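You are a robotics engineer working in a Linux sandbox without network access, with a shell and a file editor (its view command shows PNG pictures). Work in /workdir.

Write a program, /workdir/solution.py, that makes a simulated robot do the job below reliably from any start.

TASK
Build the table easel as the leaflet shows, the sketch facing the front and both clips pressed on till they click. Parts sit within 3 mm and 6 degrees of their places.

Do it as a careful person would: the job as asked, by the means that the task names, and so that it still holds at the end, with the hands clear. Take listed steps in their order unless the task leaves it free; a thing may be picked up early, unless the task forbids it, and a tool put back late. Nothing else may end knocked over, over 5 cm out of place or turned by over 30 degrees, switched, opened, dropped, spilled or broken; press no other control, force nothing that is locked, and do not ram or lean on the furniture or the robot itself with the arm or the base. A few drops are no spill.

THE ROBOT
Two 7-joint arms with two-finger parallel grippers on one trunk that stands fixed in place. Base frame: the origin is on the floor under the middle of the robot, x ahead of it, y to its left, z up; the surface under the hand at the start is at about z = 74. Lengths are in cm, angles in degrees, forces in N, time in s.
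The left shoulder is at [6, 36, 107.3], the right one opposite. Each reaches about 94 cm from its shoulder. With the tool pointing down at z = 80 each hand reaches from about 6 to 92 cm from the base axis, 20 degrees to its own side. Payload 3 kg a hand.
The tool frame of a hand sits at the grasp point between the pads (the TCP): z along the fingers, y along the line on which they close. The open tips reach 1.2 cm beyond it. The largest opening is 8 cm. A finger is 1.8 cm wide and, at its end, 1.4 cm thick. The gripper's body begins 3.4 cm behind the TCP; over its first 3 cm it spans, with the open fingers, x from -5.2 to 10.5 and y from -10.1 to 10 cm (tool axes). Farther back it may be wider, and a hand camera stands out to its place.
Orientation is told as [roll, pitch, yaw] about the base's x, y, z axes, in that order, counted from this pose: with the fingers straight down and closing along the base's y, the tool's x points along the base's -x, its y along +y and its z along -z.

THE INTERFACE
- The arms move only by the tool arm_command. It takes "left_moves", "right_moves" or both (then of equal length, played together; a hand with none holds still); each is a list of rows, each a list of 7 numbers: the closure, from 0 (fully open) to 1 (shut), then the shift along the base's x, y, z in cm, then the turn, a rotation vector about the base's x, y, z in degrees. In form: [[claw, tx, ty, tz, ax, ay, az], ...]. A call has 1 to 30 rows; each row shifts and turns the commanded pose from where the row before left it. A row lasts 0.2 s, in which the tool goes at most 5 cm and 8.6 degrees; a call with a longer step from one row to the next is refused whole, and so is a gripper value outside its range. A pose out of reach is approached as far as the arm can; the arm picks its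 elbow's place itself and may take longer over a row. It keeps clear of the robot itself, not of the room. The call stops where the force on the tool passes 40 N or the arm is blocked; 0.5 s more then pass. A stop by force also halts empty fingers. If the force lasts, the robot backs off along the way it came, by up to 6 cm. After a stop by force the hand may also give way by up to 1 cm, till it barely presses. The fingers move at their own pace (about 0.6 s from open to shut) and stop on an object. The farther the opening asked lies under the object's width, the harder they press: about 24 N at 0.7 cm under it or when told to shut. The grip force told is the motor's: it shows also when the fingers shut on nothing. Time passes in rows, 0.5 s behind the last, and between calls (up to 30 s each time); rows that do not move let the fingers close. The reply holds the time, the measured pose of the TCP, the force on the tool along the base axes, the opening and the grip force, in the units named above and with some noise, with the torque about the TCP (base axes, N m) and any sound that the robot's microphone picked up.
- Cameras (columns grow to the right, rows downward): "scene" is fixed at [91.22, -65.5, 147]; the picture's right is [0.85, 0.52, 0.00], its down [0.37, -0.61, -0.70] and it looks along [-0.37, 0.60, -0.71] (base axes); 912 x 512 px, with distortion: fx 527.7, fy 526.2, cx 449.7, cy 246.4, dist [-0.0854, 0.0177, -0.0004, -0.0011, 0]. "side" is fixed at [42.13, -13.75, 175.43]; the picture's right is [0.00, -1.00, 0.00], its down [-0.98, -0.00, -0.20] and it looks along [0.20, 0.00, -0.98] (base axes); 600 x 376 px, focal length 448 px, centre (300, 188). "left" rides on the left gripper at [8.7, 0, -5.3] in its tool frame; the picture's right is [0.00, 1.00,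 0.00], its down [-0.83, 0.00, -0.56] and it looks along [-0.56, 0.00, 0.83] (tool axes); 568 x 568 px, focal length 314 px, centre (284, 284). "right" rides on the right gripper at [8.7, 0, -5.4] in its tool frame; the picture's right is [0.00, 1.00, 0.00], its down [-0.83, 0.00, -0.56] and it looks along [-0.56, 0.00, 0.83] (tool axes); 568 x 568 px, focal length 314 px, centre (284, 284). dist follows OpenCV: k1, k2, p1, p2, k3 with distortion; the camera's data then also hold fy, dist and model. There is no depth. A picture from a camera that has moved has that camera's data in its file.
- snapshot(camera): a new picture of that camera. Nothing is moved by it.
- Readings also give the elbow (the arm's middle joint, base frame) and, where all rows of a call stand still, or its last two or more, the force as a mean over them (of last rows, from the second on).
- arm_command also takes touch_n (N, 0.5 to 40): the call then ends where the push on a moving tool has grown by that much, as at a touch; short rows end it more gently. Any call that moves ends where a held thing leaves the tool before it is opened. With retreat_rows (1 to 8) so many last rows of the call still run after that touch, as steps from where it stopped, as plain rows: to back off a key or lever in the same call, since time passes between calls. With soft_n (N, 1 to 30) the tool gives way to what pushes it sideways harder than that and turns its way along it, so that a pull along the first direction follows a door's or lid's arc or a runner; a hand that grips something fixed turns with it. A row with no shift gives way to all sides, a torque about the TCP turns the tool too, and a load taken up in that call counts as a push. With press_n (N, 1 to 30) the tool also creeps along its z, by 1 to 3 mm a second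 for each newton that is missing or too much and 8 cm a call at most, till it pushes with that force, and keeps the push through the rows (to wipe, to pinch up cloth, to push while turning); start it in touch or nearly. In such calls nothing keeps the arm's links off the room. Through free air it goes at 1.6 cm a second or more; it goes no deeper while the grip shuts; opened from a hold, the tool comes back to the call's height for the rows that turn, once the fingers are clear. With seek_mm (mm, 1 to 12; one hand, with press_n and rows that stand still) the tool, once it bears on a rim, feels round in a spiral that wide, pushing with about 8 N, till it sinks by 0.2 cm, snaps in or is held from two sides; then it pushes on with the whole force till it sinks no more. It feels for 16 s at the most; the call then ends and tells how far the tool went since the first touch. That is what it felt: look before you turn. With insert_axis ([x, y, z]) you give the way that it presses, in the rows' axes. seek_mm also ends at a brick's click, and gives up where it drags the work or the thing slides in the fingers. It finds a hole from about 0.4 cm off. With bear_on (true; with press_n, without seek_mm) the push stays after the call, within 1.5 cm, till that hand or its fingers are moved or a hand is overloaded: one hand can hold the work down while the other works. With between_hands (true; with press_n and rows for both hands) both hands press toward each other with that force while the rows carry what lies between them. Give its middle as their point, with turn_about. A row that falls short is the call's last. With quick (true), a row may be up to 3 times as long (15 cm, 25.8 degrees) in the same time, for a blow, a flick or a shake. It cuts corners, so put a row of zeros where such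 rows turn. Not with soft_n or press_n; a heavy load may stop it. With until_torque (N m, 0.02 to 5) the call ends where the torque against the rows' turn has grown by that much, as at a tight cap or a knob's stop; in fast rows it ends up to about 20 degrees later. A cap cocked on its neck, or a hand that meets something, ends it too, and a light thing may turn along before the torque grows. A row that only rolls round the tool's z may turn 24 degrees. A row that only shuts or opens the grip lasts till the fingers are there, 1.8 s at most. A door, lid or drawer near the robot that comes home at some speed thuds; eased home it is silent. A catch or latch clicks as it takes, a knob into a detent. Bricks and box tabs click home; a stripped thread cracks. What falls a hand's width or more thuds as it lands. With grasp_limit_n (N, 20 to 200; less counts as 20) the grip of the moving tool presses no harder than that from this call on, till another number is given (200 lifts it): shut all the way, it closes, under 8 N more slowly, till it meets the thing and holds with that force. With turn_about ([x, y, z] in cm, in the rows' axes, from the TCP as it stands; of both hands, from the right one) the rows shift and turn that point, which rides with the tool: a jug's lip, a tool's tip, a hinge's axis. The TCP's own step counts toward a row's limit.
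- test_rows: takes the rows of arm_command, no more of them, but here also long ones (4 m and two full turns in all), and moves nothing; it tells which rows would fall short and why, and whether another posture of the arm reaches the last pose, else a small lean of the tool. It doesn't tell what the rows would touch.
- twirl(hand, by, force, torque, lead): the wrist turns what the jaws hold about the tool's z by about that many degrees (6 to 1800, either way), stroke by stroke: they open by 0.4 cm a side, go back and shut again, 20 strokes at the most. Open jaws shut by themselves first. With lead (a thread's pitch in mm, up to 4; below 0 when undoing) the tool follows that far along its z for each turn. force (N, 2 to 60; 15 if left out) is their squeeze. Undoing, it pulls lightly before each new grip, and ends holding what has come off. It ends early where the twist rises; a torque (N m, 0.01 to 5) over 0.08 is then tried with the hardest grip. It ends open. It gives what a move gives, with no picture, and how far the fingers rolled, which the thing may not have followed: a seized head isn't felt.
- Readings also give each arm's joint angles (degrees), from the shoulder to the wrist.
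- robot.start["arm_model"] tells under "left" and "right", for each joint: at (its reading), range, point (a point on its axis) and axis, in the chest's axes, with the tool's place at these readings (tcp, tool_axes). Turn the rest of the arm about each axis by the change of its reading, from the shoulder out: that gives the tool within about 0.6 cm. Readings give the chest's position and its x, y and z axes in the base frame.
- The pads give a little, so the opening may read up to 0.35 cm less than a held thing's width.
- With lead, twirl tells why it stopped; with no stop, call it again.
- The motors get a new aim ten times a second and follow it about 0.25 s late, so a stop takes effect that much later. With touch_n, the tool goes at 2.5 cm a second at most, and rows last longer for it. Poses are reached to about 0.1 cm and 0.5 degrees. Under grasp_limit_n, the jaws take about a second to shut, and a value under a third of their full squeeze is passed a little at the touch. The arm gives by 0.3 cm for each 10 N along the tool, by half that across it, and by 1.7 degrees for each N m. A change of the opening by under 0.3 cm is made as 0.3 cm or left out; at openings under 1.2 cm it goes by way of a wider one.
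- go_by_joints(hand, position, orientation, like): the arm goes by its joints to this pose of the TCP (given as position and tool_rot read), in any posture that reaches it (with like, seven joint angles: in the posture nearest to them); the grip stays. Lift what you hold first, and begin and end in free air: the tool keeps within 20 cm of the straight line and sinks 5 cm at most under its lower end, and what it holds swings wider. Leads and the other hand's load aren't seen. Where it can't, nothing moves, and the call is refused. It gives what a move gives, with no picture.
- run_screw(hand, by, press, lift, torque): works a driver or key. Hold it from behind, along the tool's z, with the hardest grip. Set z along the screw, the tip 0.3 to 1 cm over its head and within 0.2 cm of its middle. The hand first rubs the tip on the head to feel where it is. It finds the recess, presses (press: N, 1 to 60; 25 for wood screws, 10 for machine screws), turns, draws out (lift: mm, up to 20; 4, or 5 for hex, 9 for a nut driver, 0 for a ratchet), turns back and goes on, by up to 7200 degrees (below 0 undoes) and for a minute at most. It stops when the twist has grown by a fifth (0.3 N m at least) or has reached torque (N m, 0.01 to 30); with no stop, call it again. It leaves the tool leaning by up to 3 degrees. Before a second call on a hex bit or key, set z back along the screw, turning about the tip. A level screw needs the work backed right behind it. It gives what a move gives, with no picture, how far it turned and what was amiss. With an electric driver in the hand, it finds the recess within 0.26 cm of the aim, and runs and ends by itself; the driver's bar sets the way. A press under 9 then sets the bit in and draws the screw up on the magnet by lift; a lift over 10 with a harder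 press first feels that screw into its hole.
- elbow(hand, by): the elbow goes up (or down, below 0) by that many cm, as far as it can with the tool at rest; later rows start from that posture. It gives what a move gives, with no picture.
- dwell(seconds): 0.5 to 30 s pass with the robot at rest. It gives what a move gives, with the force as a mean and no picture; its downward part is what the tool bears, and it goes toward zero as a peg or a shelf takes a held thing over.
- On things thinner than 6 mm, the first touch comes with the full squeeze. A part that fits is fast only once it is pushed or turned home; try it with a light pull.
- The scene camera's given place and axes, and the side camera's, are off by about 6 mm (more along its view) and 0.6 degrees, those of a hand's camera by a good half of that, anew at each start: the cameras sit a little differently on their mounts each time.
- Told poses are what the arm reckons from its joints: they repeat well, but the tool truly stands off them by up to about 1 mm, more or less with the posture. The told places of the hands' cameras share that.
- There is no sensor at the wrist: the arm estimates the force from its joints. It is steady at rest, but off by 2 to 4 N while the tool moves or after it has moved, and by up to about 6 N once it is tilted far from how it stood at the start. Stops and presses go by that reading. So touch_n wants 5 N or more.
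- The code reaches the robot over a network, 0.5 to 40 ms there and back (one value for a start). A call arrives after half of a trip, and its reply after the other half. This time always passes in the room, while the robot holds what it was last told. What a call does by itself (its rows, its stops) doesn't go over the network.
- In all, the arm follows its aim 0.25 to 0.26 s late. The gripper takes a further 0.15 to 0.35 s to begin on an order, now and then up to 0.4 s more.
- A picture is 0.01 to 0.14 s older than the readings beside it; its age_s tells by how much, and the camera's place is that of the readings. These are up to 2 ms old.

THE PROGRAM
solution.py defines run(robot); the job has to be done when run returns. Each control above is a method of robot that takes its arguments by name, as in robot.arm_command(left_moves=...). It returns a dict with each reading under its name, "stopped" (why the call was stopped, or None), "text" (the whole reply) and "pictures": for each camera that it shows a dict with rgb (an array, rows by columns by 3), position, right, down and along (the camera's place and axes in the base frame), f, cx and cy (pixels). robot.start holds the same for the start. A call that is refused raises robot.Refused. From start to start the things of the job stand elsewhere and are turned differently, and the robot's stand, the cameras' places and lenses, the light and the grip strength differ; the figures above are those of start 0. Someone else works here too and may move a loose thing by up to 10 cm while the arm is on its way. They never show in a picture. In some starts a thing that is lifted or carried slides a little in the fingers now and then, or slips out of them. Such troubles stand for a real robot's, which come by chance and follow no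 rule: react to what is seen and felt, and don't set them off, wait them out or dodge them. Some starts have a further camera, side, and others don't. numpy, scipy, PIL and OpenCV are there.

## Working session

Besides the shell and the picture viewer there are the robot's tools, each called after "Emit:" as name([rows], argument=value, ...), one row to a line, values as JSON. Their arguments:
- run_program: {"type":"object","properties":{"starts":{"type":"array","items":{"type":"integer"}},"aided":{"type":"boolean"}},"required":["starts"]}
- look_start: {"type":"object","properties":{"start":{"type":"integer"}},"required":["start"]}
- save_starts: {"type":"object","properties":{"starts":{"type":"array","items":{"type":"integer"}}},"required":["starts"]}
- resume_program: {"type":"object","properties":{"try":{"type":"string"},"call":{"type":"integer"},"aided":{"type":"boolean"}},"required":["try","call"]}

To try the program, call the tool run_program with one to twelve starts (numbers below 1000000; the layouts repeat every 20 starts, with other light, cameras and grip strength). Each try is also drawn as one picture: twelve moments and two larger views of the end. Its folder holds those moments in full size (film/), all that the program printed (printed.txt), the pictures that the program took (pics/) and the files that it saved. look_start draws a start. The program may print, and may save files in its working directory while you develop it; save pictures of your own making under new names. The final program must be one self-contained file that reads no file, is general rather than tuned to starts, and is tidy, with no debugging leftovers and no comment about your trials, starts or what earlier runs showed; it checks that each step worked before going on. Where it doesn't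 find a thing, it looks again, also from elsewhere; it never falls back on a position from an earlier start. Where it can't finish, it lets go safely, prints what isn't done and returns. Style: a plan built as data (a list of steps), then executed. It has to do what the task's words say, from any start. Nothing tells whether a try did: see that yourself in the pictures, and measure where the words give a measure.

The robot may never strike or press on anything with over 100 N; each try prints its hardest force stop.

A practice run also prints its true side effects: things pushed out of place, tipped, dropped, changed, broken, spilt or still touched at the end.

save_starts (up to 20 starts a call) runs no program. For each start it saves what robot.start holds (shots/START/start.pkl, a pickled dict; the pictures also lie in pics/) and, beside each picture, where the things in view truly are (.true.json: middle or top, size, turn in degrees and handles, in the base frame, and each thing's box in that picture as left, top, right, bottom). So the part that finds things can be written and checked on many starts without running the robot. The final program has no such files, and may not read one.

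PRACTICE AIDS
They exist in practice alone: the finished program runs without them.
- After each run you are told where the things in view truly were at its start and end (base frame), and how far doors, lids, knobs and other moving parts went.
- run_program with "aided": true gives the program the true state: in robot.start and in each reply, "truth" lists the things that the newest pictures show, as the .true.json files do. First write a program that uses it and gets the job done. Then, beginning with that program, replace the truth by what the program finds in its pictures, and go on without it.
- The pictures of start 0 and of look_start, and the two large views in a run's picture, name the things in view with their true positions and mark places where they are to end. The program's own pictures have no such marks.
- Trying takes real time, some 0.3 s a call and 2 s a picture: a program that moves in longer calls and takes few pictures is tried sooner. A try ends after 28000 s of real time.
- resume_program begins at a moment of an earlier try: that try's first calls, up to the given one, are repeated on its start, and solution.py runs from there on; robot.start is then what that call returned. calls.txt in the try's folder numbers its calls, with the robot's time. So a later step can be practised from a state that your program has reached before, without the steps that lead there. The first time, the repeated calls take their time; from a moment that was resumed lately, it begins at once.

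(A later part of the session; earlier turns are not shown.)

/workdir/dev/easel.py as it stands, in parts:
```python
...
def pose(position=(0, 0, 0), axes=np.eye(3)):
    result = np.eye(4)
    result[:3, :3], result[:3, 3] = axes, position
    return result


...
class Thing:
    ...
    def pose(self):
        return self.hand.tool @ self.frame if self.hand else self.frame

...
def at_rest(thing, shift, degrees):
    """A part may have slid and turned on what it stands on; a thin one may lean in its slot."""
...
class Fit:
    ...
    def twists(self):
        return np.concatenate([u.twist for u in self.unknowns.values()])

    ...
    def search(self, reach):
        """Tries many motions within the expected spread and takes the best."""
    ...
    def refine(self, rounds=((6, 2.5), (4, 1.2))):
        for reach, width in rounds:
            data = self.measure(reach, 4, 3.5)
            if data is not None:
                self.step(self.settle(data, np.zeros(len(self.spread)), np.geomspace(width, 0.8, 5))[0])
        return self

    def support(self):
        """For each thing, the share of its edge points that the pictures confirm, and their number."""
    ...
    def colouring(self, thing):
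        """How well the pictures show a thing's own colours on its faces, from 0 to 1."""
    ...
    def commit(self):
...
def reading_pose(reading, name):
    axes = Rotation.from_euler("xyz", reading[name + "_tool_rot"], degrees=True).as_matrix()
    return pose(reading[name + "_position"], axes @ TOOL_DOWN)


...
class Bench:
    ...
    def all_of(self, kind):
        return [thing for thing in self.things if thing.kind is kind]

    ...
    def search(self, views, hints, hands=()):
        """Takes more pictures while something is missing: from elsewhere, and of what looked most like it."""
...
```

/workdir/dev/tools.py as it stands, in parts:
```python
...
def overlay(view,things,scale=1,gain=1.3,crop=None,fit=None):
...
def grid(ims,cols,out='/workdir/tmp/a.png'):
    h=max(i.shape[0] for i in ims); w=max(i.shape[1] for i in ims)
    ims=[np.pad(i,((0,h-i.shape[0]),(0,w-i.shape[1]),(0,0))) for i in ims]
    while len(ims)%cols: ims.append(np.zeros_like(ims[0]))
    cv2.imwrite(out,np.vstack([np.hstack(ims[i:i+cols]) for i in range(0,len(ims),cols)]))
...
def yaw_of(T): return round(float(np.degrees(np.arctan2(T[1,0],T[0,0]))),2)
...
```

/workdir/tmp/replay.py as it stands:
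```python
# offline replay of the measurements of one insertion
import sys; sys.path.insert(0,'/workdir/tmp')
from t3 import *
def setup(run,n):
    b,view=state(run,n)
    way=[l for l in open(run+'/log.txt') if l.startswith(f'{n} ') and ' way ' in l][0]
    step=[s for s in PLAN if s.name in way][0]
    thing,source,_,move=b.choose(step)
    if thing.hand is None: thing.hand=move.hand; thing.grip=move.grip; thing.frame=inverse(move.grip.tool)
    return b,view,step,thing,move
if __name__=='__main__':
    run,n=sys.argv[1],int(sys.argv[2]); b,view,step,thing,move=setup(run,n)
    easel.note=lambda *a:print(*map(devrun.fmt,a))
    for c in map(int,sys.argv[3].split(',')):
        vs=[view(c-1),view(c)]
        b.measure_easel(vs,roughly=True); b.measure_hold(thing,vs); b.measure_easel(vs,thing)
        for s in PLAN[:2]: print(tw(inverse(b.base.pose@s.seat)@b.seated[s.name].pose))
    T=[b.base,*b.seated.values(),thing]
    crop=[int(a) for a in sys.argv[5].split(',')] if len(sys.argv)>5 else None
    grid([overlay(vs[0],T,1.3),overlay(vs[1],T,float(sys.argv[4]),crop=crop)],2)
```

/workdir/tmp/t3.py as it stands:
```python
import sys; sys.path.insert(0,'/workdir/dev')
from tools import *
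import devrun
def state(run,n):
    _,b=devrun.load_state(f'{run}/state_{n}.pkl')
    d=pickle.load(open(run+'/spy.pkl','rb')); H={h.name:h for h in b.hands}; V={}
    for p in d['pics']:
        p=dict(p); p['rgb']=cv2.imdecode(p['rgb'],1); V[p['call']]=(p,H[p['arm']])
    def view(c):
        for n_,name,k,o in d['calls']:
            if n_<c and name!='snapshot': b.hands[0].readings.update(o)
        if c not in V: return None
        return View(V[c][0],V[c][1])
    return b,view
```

View /workdir/runs/028_start12/film.png

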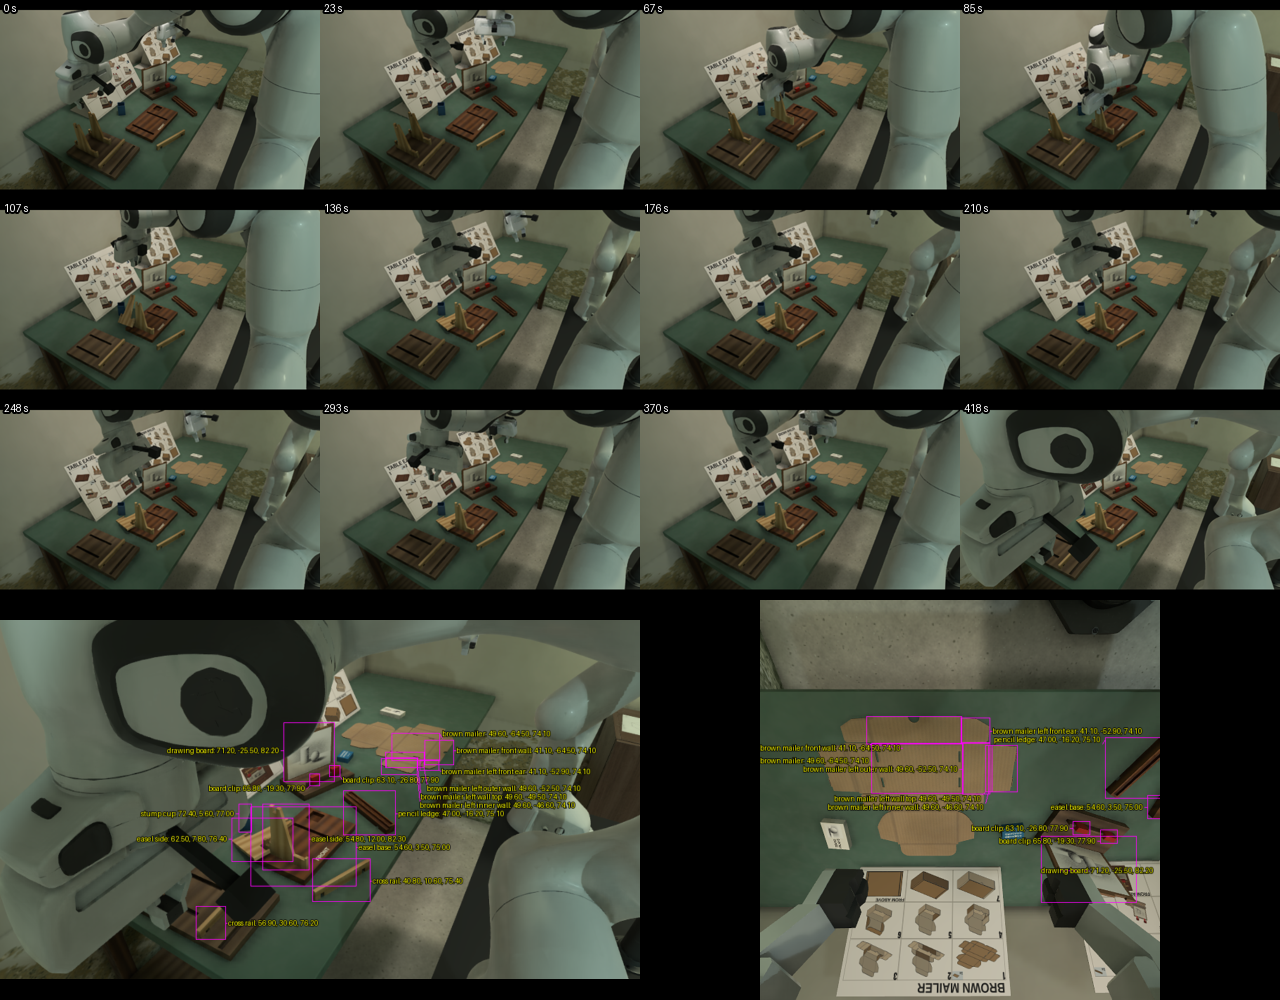

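```bash
cd /workdir && awk '$1>=201 && $1<=262' runs/028_start9/log.txt | cut -c1-170; python3 tmp/replay.py runs/028_start9 201 217,221 1.3 | tail -4
```

```text
201 271s measure si 0.91/187 si 0.93/240 ra 0.96/161 ba 0.80/454 [0.04 0.05 -0.01]
201 271s released 0.96 [0.04 0.02 0.02 0.24 -0.08 0.05]
201 271s ==== ledge
201 271s way ledge right [-8.8 0 1.8] 2.9 22.54 [48.78 -6.59 77.78] None
205 286s relocate ledge 0.97 0.87 222 [0 0.47 -0.04] [-0.02 -0.01 0.77]
208 289s relocate ledge 0.97 0.71 258 [-0.02 -0.01 0.01] [0 0.14 0.07]
210 292s gripped 2.9 29 [0 -2.4 -0.2]
214 297s measure si 0.97/96 si 0.00/5 ra 0.94/145 ra 0.89/123 ba 0.80/74
214 297s measure si 0.98/95 si 0.50/4 ra 0.93/147 ra 0.89/123 ba 0.82/74 le 0.68/244
214 297s at [10.09 10.19] [[-2.3 -0.09] [-2.46 -0.1]] 0.16
216 305s watcher [2.46 25.11 11.16] 27.82
218 305s measure si 0.85/247 si 0.35/171 ra 0.97/347 ra 0.86/241 ba 0.78/389 [-0.03 -0.06 -0.1]
218 305s refit ledge 0.6 (0.69 275) [0.68 0 0.25] [-0.12 -0.92 0.03]
218 305s measure si 0.85/245 si 0.89/168 ra 0.97/347 ra 0.87/234 ba 0.78/390 le 0.71/288 [-0.02 -0.01 -0.01]
218 305s at [10.08 9.98] [[-1.55 -0.09] [-1.55 -0.1]] 0
222 311s measure si 0.75/254 si 0.88/160 ra 0.96/303 ra 0.91/111 ba 0.77/403 [-0.01 -0.05 -0.07]
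222 311s measure si 0.75/253 si 0.88/161 ra 0.96/303 ra 0.91/111 ba 0.78/403 le 0.63/373 [-0.01 0.01 0]
222 311s at [1.43 1.55] [[0 0.08] [0 0.1]] 0
222 311s rim 0.6 0 [0 0]
226 317s down -0.35 True [0.59 1.29] [[-0.02 0] [-0.04 -0.11]] [0.2 -0.3 0.7]
228 317s measure si 0.84/228 si 0.90/161 ra 0.95/280 ra 0.96/111 ba 0.80/400 [-0.02 -0.04 -0.06]
228 317s measure si 0.85/233 si 0.90/161 ra 0.95/280 ra 0.96/113 ba 0.80/398 le 0.63/372 [-0.02 0.01 0]
228 317s at [0.64 1.44] [[0.03 0.01] [0.02 -0.06]] -0.02
228 317s rim 0.6 0 [0 0]
233 324s down -0.35 True [0.61 1.41] [[0.05 0] [0.05 0.02]] [-0.3 -0.7 1.5]
235 324s measure si 0.79/228 si 0.86/161 ra 0.97/279 ra 0.95/111 ba 0.79/400 [0.01 -0.04 -0.07]
235 324s measure si 0.79/228 si 0.86/161 ra 0.96/279 ra 0.95/111 ba 0.80/400 le 0.64/371 [-0.01 0.01 -0.01]
235 324s at [0.66 1.55] [[-0.02 -0.01] [-0.03 0.01]] -0.02
235 324s rim 0.6 0 [0.08 0.02]
240 331s down -0.35 True [0.62 1.35] [[0.06 0.08] [0.06 0.07]] [-0.8 -0.4 1.4]
242 331s measure si 0.88/235 si 0.89/160 ra 0.96/280 ra 0.97/111 ba 0.79/395 [-0.01 -0.04 -0.07]
242 331s measure si 0.88/237 si 0.89/160 ra 0.96/280 ra 0.97/112 ba 0.79/395 le 0.63/372 [-0.02 0.01 0]
242 331s at [0.64 1.45] [[0.11 0.07] [0.11 0.09]] -0.03
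242 331s rim 0.6 0 [-0.08 -0.02]
247 338s down -0.35 False [0.57 1.34] [[-0.08 0.06] [-0.08 0.04]] [-2.9 -0.8 5.8]
249 338s measure si 0.83/232 si 0.88/160 ra 0.97/275 ra 0.93/112 ba 0.82/396 [-0.03 -0.04 -0.05]
249 338s measure si 0.83/232 si 0.89/161 ra 0.97/275 ra 0.92/112 ba 0.82/396 le 0.65/371 [-0.01 0.01 0]
249 338s at [0.6 1.51] [[-0.12 0.06] [-0.11 0.06]] -0.04
249 338s rim 0.6 0 [-0.02 0.08]
254 346s down -0.35 True [0.59 1.27] [[-0.05 0.13] [-0.03 0.16]] [-0.9 0.5 0.7]
256 346s measure si 0.82/230 si 0.90/160 ra 0.95/274 ra 0.91/111 ba 0.80/392 [0.01 -0.05 -0.07]
256 346s measure si 0.82/231 si 0.90/161 ra 0.95/274 ra 0.91/111 ba 0.80/392 le 0.63/367 [0 0.01 -0.01]
256 346s at [0.64 1.38] [[-0.01 0.12] [-0.02 0.13]] -0.01
256 346s rim 0.6 0 [0.02 -0.08]
261 353s down -0.35 True [0.65 1.43] [[0.03 -0.08] [0.01 -0.09]] [-0.7 1.2 0.4]Traceback (most recent call last):
  File "/workdir/tmp/replay.py", line 16, in <module>
    b.measure_easel(vs,roughly=True); b.measure_hold(thing,vs); b.measure_easel(vs,thing)
    ~~~~~~~~~~~~~~~^^^^^^^^^^^^^^^^^
  File "/workdir/dev/easel.py", line 1561, in measure_easel
    Fit(views, {base: at_rest(base, 0.5, 1.6)}, self.things, riders).search(20).commit()
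    ~~~~~~~~~~~~~~~~~~~~~~~~~~~~~~~~~~~~~~~~~~~~~~~~~~~~~~~~~~~~~~~~~~~~~~~^^^^
  File "/workdir/dev/easel.py", line 565, in search
    data = self.measure(reach, 7, 0)
  File "/workdir/dev/easel.py", line 515, in measure
    points, pixels, normals, edges = self.samples(view, thing, spacing)
                                     ~~~~~~~~~~~~^^^^^^^^^^^^^^^^^^^^^^
  File "/workdir/dev/easel.py", line 496, in samples
    ends = apply(self.seen_pose(thing, view), thing.kind.edges)
                 ~~~~~~~~~~~~~~^^^^^^^^^^^^^
  File "/workdir/dev/easel.py", line 465, in seen_pose
    return self.parent(thing, view) @ self.motion(thing) @ thing.frame
           ~~~~~~~~~~~^^^^^^^^^^^^^
  File "/workdir/dev/easel.py", line 459, in parent
    tool, world = self.frames(view)
                  ~~~~~~~~~~~^^^^^^
  File "/workdir/dev/easel.py", line 454, in frames
    tool = inverse(self.motion(view.hand) @ view.hand.mount)
                               ^^^^^^^^^
AttributeError: 'NoneType' object has no attribute 'hand'
```

View /workdir/tmp/a.png

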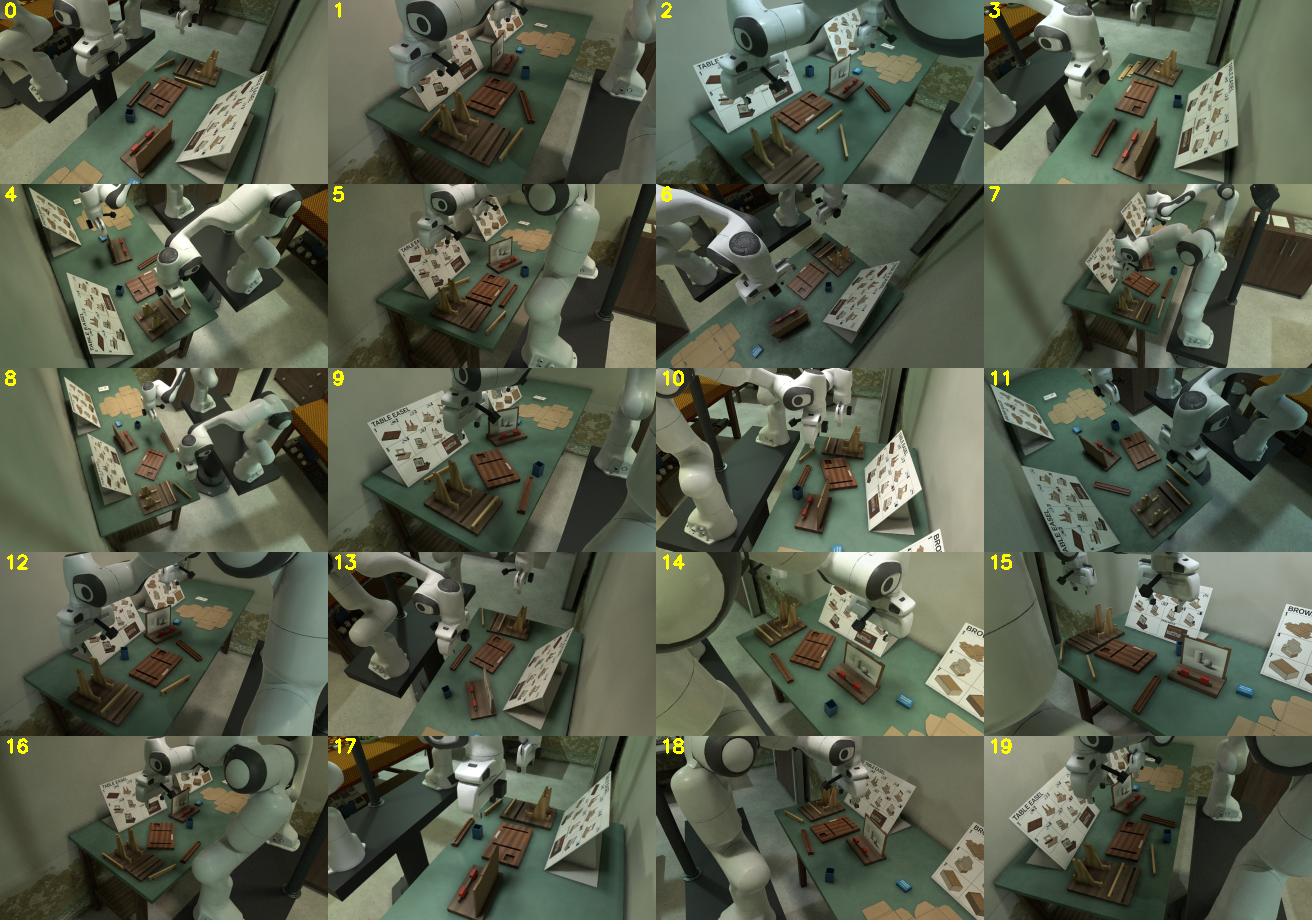

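```bash
cd /workdir && awk '$1<=20' runs/028_start9/log.txt | cut -c1-170 | grep -E 'ledge'; grep -h 'found ledge' runs/02[78]_*/log.txt | awk '$1<=20' | cut -c1-60; cat > tmp/t14.py <<'EOF'
import sys,time; sys.path.insert(0,'/workdir/tmp')
from t3 import *
b,view=state('runs/028_start9',201)
t=b.all_of(LEDGE)[0]; print(yaw_of(t.pose))
ims=[]
for c in (205,208):
    v=view(c); f0=t.frame
    for flip in (np.eye(4),ABOUT_TURN):
        t.frame=f0@flip
        f=Fit([v],{t:at_rest(t,.5,3)},b.things).search(24).refine(); print(c,f.support()[t],f.colouring(t),f.twists().round(2)); f.commit()
        ims.append(overlay(v,[t],1.1))
    t.frame=f0
grid(ims,2)
EOF
python3 tmp/t14.py
```

```text
20 23s seeking ledge 1 False 0.14
20 23s seeking ledge 14 False 0.77
20 23s found ledge 0.77 [33.98 2.97 75.15] [0 0 1]
20 24s found ledge 0.78 [39.98 -0.1 75.15] [0 0 1]
20 22s found ledge 0.85 [36.58 -17.46 75.17] [0 0 1]
20 23s found ledge 0.71 [41.61 -1.24 75.16] [0 0 1]
20 23s found ledge 0.87 [45.77 -24.91 75.05] [0 0 1]
20 23s found ledge 0.75 [42.9 -3.57 75.16] [0 0 1]
20 23s found ledge 0.76 [31.17 8.06 75.56] [0 1 0.03]
20 22s found ledge 0.82 [46.81 -13.16 75.14] [0 0 1]
20 23s found ledge 0.7 [32.43 2.5 75.16] [0 0 1]
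20 22s found ledge 0.76 [81.26 7 75.18] [0 0 1]
20 23s found ledge 0.85 [46.97 -16.2 75.19] [0 0 1]
20 22s found ledge 0.79 [35.27 -3.99 75.17] [0 0 1]
20 22s found ledge 0.82 [48.92 -19.68 75.2] [0 0 1]
20 22s found ledge 0.76 [34.72 10.03 75.2] [0 0 1]
20 24s found ledge 0.91 [61.29 -27.53 75.13] [0 0 1]
20 22s found ledge 0.81 [40.19 1.2 75.15] [0 0 1]
20 23s found ledge 0.75 [29.15 5.1 75.08] [0 0 1]
20 23s found ledge 0.84 [47.51 -9.45 75.16] [0 0 1]
20 23s found ledge 0.77 [33.98 2.97 75.15] [0 0 1]
-78.61
205 (np.float64(0.8738738738738738), 222) 0.9744011986237427 [ 0.    0.47 -0.04 -0.   -0.    0.01]
205 (np.float64(0.6419213973799127), 229) 0.6820961254946167 [ 0.4   0.43 -0.01 -0.   -0.    0.01]
208 (np.float64(0.6929133858267716), 254) 0.9787697310913801 [0.1  0.48 0.02 0.   0.   0.02]
208 (np.float64(0.592741935483871), 248) 0.7424151228316531 [-0.    0.43  0.01 -0.   -0.    0.02]
```

View /workdir/tmp/a.png

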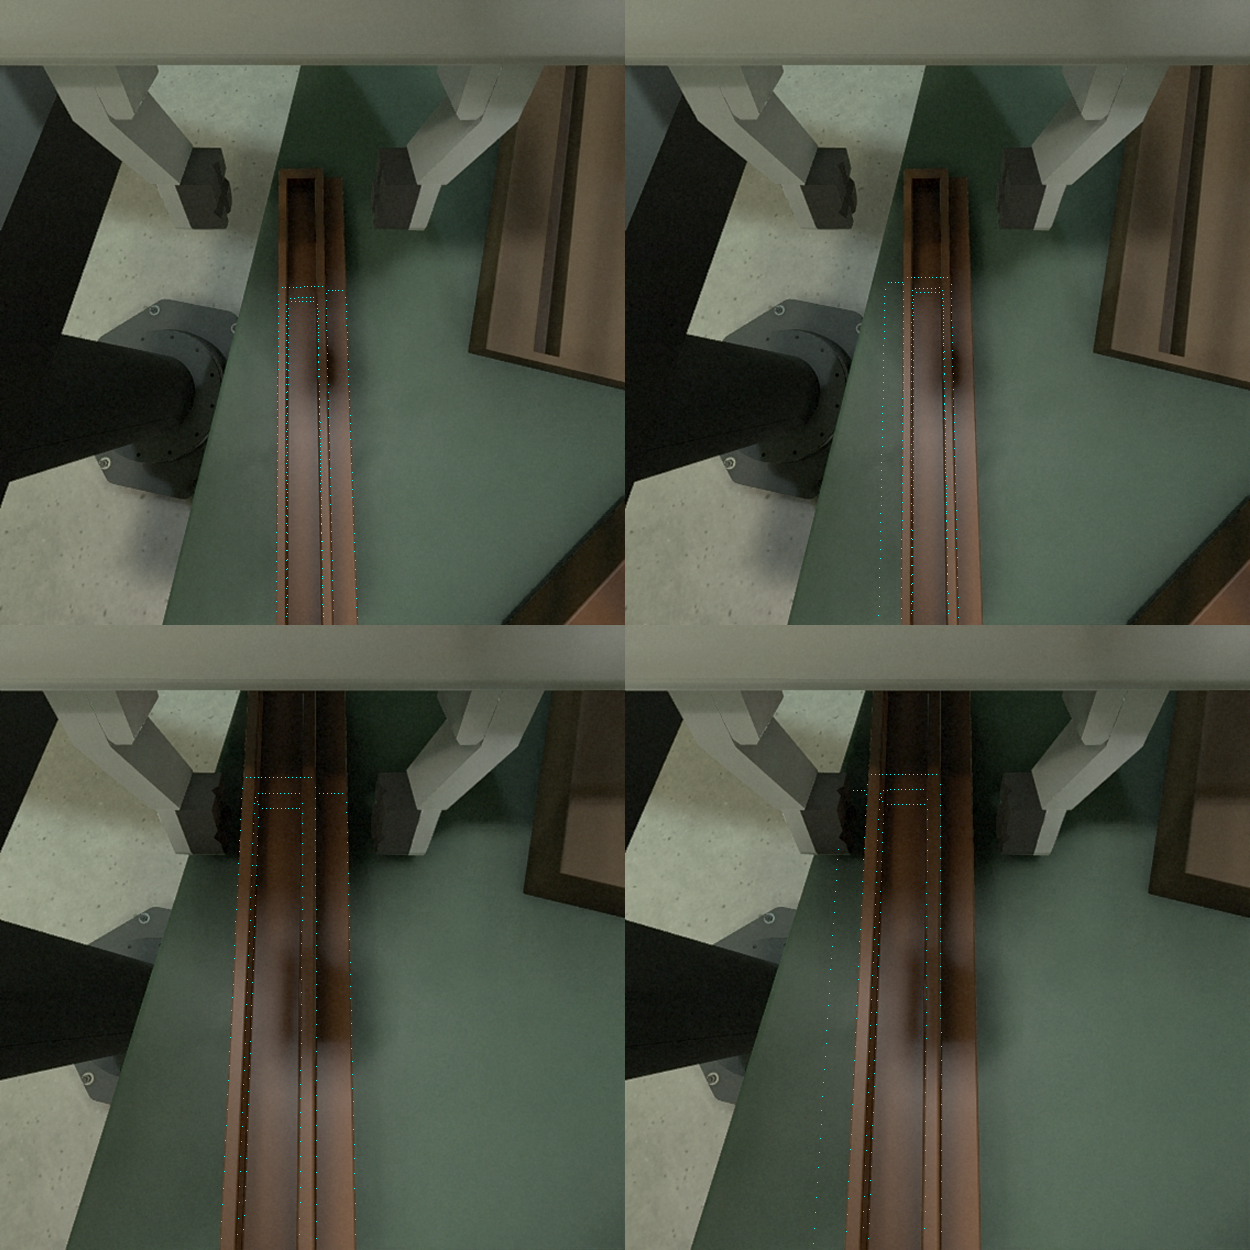

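```bash
cd /workdir && awk '$1>=146 && $1<=304' runs/028_start11/log.txt | grep -v ' measure ' | cut -c1-150 | awk '{ $2=""; print}' | head -100
```

```text
146  released 0.96 [0.05 0.02 0 -0.24 -0.02 -0.04]
146  ==== top rail
146  way top rail left [0 0 2.6] 0.9 0.12 [57.9 -1.86 87.03] None
149  relocate rail 0.99 1 136 [0.05 0 0.03] [-0.75 -0.01 -0.01]
152  relocate rail 0.98 0.97 120 [0 -0.03 0] [-0.1 -0.04 0.03]
154  gripped 0.85 27.8 [0.2 -0.9 0.5]
158  refit rail 0.74 (0.84 92) [0 0 0.18] [-0.13 1.03 0.01]
158  at [8.13 7.91] [[0.03 -0.02] [0.01 0.02]] 0.03
160  watcher [6.32 -37.09 16.46] 27.48
162  at [8.15 8.1] [[0.02 -0.01] [0.01 0.04]] 0.01
166  at [3.69 3.75] [[-0.01 0.08] [0 0.03]] -0.01
166  rim 2.8 0 [0 0]
170  down -0.35 False [2.3 2.4] [[0.08 0.06] [0.09 0]] [-0.4 -0.2 2.7]
172  at [2.27 2.43] [[0.09 0.02] [0.08 -0.02]] 0.01
172  rim 1.4 0 [0 0]
176  down -0.35 False [1.05 1.74] [[-0.04 0.01] [-0.07 -0.03]] [0.5 -2.7 1]
178  at [1.09 1.69] [[-0.07 0.03] [-0.13 -0.02]] 0.04
178  rim 1.4 1 [0 0]
183  down -0.35 False [0.52 1.31] [[0.1 0.12] [0.03 0.13]] [-1.2 0.2 4.8]
185  at [0.32 1.45] [[0.05 0.05] [0.07 0.04]] -0.07
185  rim 1.4 1 [0 0]
190  down -0.35 False [0.61 1.36] [[0.03 0] [0.07 0.03]] [-0.7 -0.7 4.6]
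192  at [0.51 1.42] [[0.03 0.02] [0.01 0.07]] -0.02
192  rim 1.4 1 [0.06 0.02]
197  down -0.35 False [0.52 1.29] [[0.06 0.01] [0.05 0.08]] [-1.2 -0.9 4.6]
199  at [0.54 1.42] [[-0.01 0.01] [-0.01 0.11]] -0.03
199  rim 1.4 1 [-0.06 -0.02]
204  down -0.35 False [0.52 1.31] [[0 0.06] [0.01 0.01]] [-2.3 -1.7 7.1]
206  at [0.36 1.45] [[0 0.03] [0.09 0.01]] -0.14
206  rim 1.4 1 [-0.02 0.06]
211  down -0.35 False [0.57 1.41] [[-0.08 0.17] [0.02 0.1]] [-1.3 0 5.6]
213  at [0.53 1.47] [[0.03 0.03] [0.11 0]] -0.12
213  rim 1.4 1 [0.02 -0.06]
218  down -0.35 False [0.63 1.42] [[-0.01 -0.03] [0.09 -0.03]] [-1.2 -1.4 6.2]
220  refit rail 0.78 (0.88 110) [-0.01 0 -0.01] [0.07 -0.26 0.06]
220  at [0.62 1.49] [[0.06 0.01] [0.09 -0.01]] -0.07
220  rim 1.4 1 [0.12 -0.03]
225  down -0.35 True [0.62 1.43] [[0.1 0.12] [0.14 0.02]] [-1.6 -0.2 1.4]
227  at [0.45 1.53] [[0.03 0.03] [0.14 0.02]] -0.16
227  rim 1.4 1 [-0.12 0.03]
232  down -0.35 False [0.51 1.3] [[-0.19 0.04] [-0.06 0.05]] [-0.7 0.5 4.6]
234  at [0.4 1.5] [[0.05 0.01] [0.03 0.15]] -0.03
234  rim 1.4 1 [0.03 0.12]
239  down -0.35 False [0.62 1.41] [[0.09 0.18] [0.1 0.13]] [-1.4 -1.1 3.9]
241  at [0.46 1.51] [[0.05 0.03] [0.04 0.08]] -0.03
241  rim 1.4 1 [-0.03 -0.12]
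246  down -0.35 True [0.62 1.33] [[0.02 -0.09] [0.04 -0.11]] [-0.5 -0.1 0.9]
248  at [0.5 1.48] [[0.04 0] [0.13 0]] -0.14
248  rim 1.4 1 [0.08 0.08]
253  down -0.35 False [0.62 1.42] [[0.08 0.11] [0.19 0.1]] [-0.6 -0.1 6]
255  at [0.56 1.5] [[0.04 0.02] [0.13 -0.02]] -0.12
255  rim 1.4 1 [-0.08 -0.08]
260  down -0.35 False [0.6 1.35] [[-0.07 -0.05] [0.03 -0.07]] [-1.2 0.3 7.3]
262  at [0.46 1.48] [[0.06 0.05] [0.07 -0.02]] -0.05
262  rim 1.4 1 [0.08 -0.08]
267  down -0.35 False [0.62 1.36] [[0.07 -0.1] [0.09 -0.05]] [-1.5 -0.1 4.5]
269  at [0.43 1.52] [[0.05 0.03] [0.16 -0.03]] -0.16
269  rim 1.4 1 [-0.08 0.08]
274  down -0.35 False [0.57 1.38] [[-0.22 0.18] [-0.09 0.15]] [-0.7 -0.8 5.1]
276  at [0.49 1.5] [[0.07 0.04] [0.03 0.15]] -0.01
276  rim 1.4 1 [0.2 0]
281  down -0.35 True [0.61 1.4] [[0.29 0.01] [0.27 -0.01]] [-0.2 -1.2 1.6]
283  at [0.55 1.54] [[0.05 0.04] [0.26 -0.03]] -0.24
283  rim 1.4 1 [-0.2 0]
288  down -0.35 False [0.51 1.33] [[-0.44 -0.01] [-0.22 -0.03]] [0.1 -1.3 4.6]
290  at [0.34 1.47] [[0.09 0] [-0.06 0]] 0.09
291  PRINT Looking again, because the part does not go in.
291  TROUBLE the part does not go in
303  review (base (0.96 671)) (rack (0.88 95)) (holder (0.86 645)) (side (0.53 286)) (side (0.95 273)) (board (0.77 581)) (clip (1 92)) (clip (0.9
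303  seeking side 5 False 0.77
303  found side 0.77 [56.44 3.4 82.62] [0.05 0 1]
303  seated right side [-0.01 -0.01 -0.05 -0.11 -0.36 0.1]
303  seated low rail [0.05 0 0.08 -0.07 -0.18 0.36]
303  ==== left side
303  way left side left [0.09 0.01 2.59] 0.9 17.11 [82 16.8 74] None
```

```bash
cd /workdir && awk '$1>=395 && $1<=420' runs/028_start15/log.txt | cut -c1-330 | head -24; echo;  awk '($1>=262 && $1<=312) || ($1>=425 && $1<=450)' runs/028_start16/log.txt | cut -c1-330 | head -60
```

```text
396 569s measure si 0.00/0 si 0.83/180 ra 0.82/34 ra 0.96/25 le 0.76/167 bo 0.71/185 cl 0.00/0 cl 0.00/0 ba 0.68/286 [-0.04 -0.03 -0.09]
396 569s measure si 0.00/0 si 0.83/179 ra 0.82/34 ra 0.96/25 le 0.75/167 bo 0.71/185 cl 0.00/0 cl 0.00/0 ba 0.68/287 cu 0.71/262 [0 0.02 -0.03]
396 569s at [0.14] [[0.02 0.03]] 0
401 574s measure si 0.00/0 si 0.82/270 ra 1.00/60 ra 0.90/121 le 0.66/99 bo 0.66/227 cl 1.00/13 cl 0.67/21 ba 0.82/344 [-0.02 -0.03 -0.07]
401 574s released 0.86 [0.07 0 -0.08 -0.06 -0.19 -0.34]
420 610s measure si 0.88/298 si 0.90/250 ra 0.98/460 ra 0.91/488 le 0.57/257 bo 0.86/529 cl 0.95/168 cl 0.91/116 cu 0.80/74 ba 0.87/1137 [0 0.01 -0.03]
420 610s review (base (0.87 1146)) (rack (0.99 1438)) (holder (0.98 771)) (side (0.89 246)) (side (0.88 298)) (board (0.87 509)) (clip (0.95 171)) (clip (0.9 115)) (ledge (0.56 257)) (rail (0.98 458)) (rail (0.91 490)) (cup (0.8 74))
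420 610s seeking ledge 1 False 0.53
420 610s seeking ledge 14 False 0.53
420 610s seeking ledge 8 True 0.72
420 610s found ledge 0.72 [66.33 1.14 78.29] [0.02 -1 0.08]
420 610s   seated left side [0.01 -0.04 0.01 -0.12 -0.11 -0.07]
420 610s   seated right side [0.02 0 -0.01 -0.02 0.01 -0.01]
420 610s   seated low rail [-0.01 -0.05 0 -0.05 0.03 -0.15]
420 610s   seated top rail [-0.02 0 0.02 -0.12 0.16 -0.1]
420 610s   seated board [0.22 -0.26 -0.06 -1 -0.11 0.02]
420 610s   seated left clip [0.18 0.01 -0.1 -0.12 -0.11 -0.1]
420 610s   seated right clip [0.21 0.03 -0.05 0.06 0.11 -0.01]
420 610s   seated cup [0.06 0.02 0 -0.04 -0.04 -0.03]
420 610s ==== ledge
420 610s PRINT Looking again, because no grip leads from where the ledge is to its seat.
420 610s TROUBLE no grip leads from where the ledge is to its seat

263 351s home False [-0.13] [[0.01 0.04]] [-0.3 -0.2 4.4] (0 0)
264 351s measure si 0.89/61 si 0.83/101 ra 0.90/120 ra 0.94/86 le 0.85/274 ba 0.88/145
264 351s measure si 0.89/61 si 0.84/107 ra 0.90/120 ra 0.94/86 le 0.85/274 ba 0.88/145 bo 0.81/229
264 351s at [-0.13] [[0 0.01]] 0
268 356s measure si 0.86/94 si 0.83/64 ra 0.99/165 ra 0.85/171 le 0.78/189 ba 0.81/183
268 356s released 0.88 [-0.07 0.36 -0.07 1.49 0.36 0.14]
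268 356s PRINT Looking again, because the part is not in its seat.
268 356s TROUBLE the part is not in its seat
296 405s measure si 0.35/528 si 0.33/651 ra 0.58/614 ra 0.41/986 le 0.59/1053 ba 0.78/1845 [0 -0.01 0]
296 405s review (base (0.78 1846)) (rack (0.91 2866)) (holder (0.96 1592)) (side (0.33 652)) (side (0.35 528)) (clip (0.93 160)) (clip (0.98 84)) (ledge (0.58 1053)) (rail (0.58 604)) (rail (0.38 1063)) (cup (0.89 466))
296 405s seeking side 6 False 0.1
296 405s seeking side 14 False 0.21
296 405s seeking side 8 True 0.29
296 405s seeking side 6 False 0.1
296 405s seeking side 14 False 0.21
296 405s seeking side 8 True 0.29
296 405s seeking board 3 False 0.79
296 405s found board 0.79 [54.42 11.7 86.86] [0 -0.32 0.95]
296 405s seeking ledge 1 False 0.68
296 405s found ledge 0.68 [51.89 9.38 78.98] [0 0 1]
296 405s seeking rail 4 False 0.74
296 405s found rail 0.74 [58.52 15.1 78.07] [0 0 1]
296 405s seeking rail 3 False 0.64
296 405s found rail 0.64 [56.49 13.39 88.43] [0 0.02 1]
312 453s seeking side 6 False 0.68
312 453s found side 0.68 [51.02 16.59 82.35] [0 0 1]
312 453s seeking side 5 False 0.63
312 453s found side 0.63 [58.73 7.39 82.33] [0 0 1]
312 453s   seated left side [0.01 0.02 0 -0.06 -0.16 0.29]
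312 453s   seated right side [0 -0.01 -0.01 -0.09 0 0.32]
312 453s   seated low rail [-0.03 -0.01 0.02 -0.22 0.03 -0.16]
312 453s   seated top rail [-0.04 0 -0.01 1.23 0.09 -0.04]
312 453s   seated ledge [0.08 0 0 0.03 -0.02 -0.28]
312 453s   seated board [-0.07 -0.03 -0.03 -0.03 -0.08 0.07]
312 453s ==== left clip
312 453s way left clip left [0 0 2] 1.3 18.47 [52.29 17.1 92.41] None
429 615s measure si 0.80/131 si 0.92/223 ra 0.98/239 ra 0.93/211 le 0.89/161 bo 0.80/137 cl 0.86/29 cl 1.00/44 ba 0.65/426 [-0.1 0.04 -0.07]
429 615s released 0.81 [0.01 0.07 -0.02 0.07 0.35 -0.2]
447 652s measure si 0.72/133 si 0.78/170 ra 0.85/270 ra 0.84/250 le 0.74/380 bo 0.75/693 cl 0.91/152 cl 0.95/137 cu 0.55/137 ba 0.88/843 [0 -0.01 -0.01]
447 652s review (base (0.88 845)) (rack (0.99 1402)) (holder (0.99 1085)) (clip (0.92 151)) (clip (0.93 136)) (cup (0.55 134)) (board (0.76 692)) (ledge (0.76 376)) (rail (0.85 272)) (rail (0.84 250)) (side (0.72 133)) (side (0.77 173))
447 652s seeking cup 1 False 0.43
447 652s seeking cup 10 False 0.6
447 652s seeking cup 8 True 0.61
447 652s found cup 0.61 [61.68 -36.49 76.59] [0.07 0.12 0.99]
447 652s   seated left side [-0.01 -0.01 0.01 0.07 -0.01 0.04]
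447 652s   seated right side [-0.01 -0.01 0 0.04 0.25 0.08]
447 652s   seated low rail [0 -0.03 0.04 0.06 0.23 -0.06]
447 652s   seated top rail [0.01 -0.06 0.02 0.72 0.24 0.13]
447 652s   seated ledge [0.09 0.02 -0.07 0.07 -0.48 -1.03]
447 652s   seated left clip [0.28 0.01 -0.06 -0.08 -0.09 0.05]
447 652s   seated right clip [0.28 0.01 -0.04 -0.13 -0.3 0]
447 652s ==== board
447 652s PRINT Looking again, because no grip leads from where the board is to its seat.
447 652s TROUBLE no grip leads from where the board is to its seat
```

```bash
cd /workdir && cat > tmp/t15.py <<'EOF'
import sys,pickle,glob,numpy as np
sys.path.insert(0,'/workdir/dev')
from easel import *
np.set_printoptions(suppress=True,precision=3,linewidth=200)
seqs=[]
for f in sorted(glob.glob('/workdir/runs/02[78]_*/spy.pkl')):
    d=pickle.load(open(f,'rb')); cmd={}; cur={'left':[], 'right':[]}
    for n,name,k,o in d['calls']:
        if name!='arm_command': continue
        h='left' if 'left_moves' in k else 'right'
        rows=np.array(k[h+'_moves']); T=reading_pose(o,h)
        if h not in cmd or o['stopped'] or 'press_n' in k:
            cmd[h]=T.copy(); seqs.append(cur[h]); cur[h]=[]; continue
        C=cmd[h]
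        for r in rows: C=pose(C[:3,3]+r[1:4],Rotation.from_rotvec(r[4:],degrees=True).as_matrix()@C[:3,:3])
        cmd[h]=C
        e=np.r_[T[:3,3]-C[:3,3],Rotation.from_matrix(T[:3,:3]@C[:3,:3].T).as_rotvec(degrees=True)]
        cur[h].append((k.get('touch_n')==7 and abs(e[2])<.2,e,rows[:,1:].sum(0),np.array(o[h+'_wrist_force'])))
    seqs+=list(cur.values())
pickle.dump(seqs,open('/workdir/tmp/seqs.pkl','wb'))
E=np.array([s[1] for q in seqs for s in q if s[0]]); print(len(E),'mean',E.mean(0),'rms',np.sqrt((E**2).mean(0)))
for g in (0,.15,.3,.5,.7,1):
    R=[]
    for q in seqs:
        p=np.zeros(6)
        for ok,e,c,F in q:
            if ok: R.append(e-p)
            if abs(e[2])<.2: p=p+g*(e-p)
    R=np.array(R); print(g,np.sqrt((R**2).mean(0)))
# regression on last error and command
A=[];B=[]
for q in seqs:
    for a,b,c in zip(q,q[1:],q[2:]):
        if c[0] and b[0]:
            for i in (0,1): A.append([a[1][i],b[1][i],np.clip(c[2][i],-.1,.1),np.clip(b[2][i],-.1,.1)]); B.append(c[1][i])
A=np.array(A);B=np.array(B); w=np.linalg.lstsq(A,B,rcond=None)[0]; print(w,(B-A@w).std(),B.std())
EOF
python3 tmp/t15.py; python3 - <<'EOF'
import pickle
d=pickle.load(open('/workdir/runs/028_start14/spy.pkl','rb'))
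for n,name,k,o in d['calls']:
    if n in (57,): print(o['text'])
    if n in (55,): print(o.get('text'))
EOF
```

```text
1360 mean [ 0.021 -0.033 -0.024 -0.007  0.007  0.006] rms [0.078 0.085 0.069 0.189 0.187 0.189]
0 [0.078 0.085 0.069 0.189 0.187 0.189]
0.15 [0.036 0.035 0.042 0.166 0.159 0.161]
0.3 [0.034 0.034 0.042 0.164 0.158 0.163]
0.5 [0.034 0.034 0.043 0.169 0.163 0.169]
0.7 [0.035 0.035 0.045 0.178 0.17  0.176]
1 [0.038 0.038 0.049 0.196 0.186 0.191]
[ 0.493  0.47  -0.097  0.197] 0.0335951610811011 0.0822448876120117
taken
t: 92.9
left_position: [46.81, -7.94, 92.89]
left_tool_rot: [0.3, -0.2, -63.9]
left_wrist_force: [1.2, -0.5, -0.7]
left_torque: [0.23, 0.07, -0.16]
left_finger_gap: 1.85
left_grip_force: 0.1
left_joint angles: [25.2, 20.2, 23.0, 115.8, -11.1, 45.8, -9.3]
left_elbow: [20.9, 25.39, 134.29]
right_position: [29.93, -14.38, 111.62]
right_tool_rot: [-39.1, -10.3, 41.2]
right_wrist_force: [1.1, -1.0, 1.6]
right_torque: [0.38, 0.08, -0.14]
right_finger_gap: 7.99
right_grip_force: 0.0
right_joint angles: [21.2, -53.0, 36.0, 156.5, -13.0, 65.4, 13.7]
right_elbow: [-15.49, -39.23, 131.71]
right hand out of reach, approached as far as the arm can: row 7 (row 7: the arm would meet the other arm; short by 2.5 cm and 4.0 degrees)
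right joints allow a turn about the tool's z of: [0.0, -20.0]
chest position: [0.02, -0.02, 107.31]
chest axes: [[1.0, 0.0, 0.0], [0.0, 1.0, 0.0001], [0.0, -0.0001, 1.0]]
```

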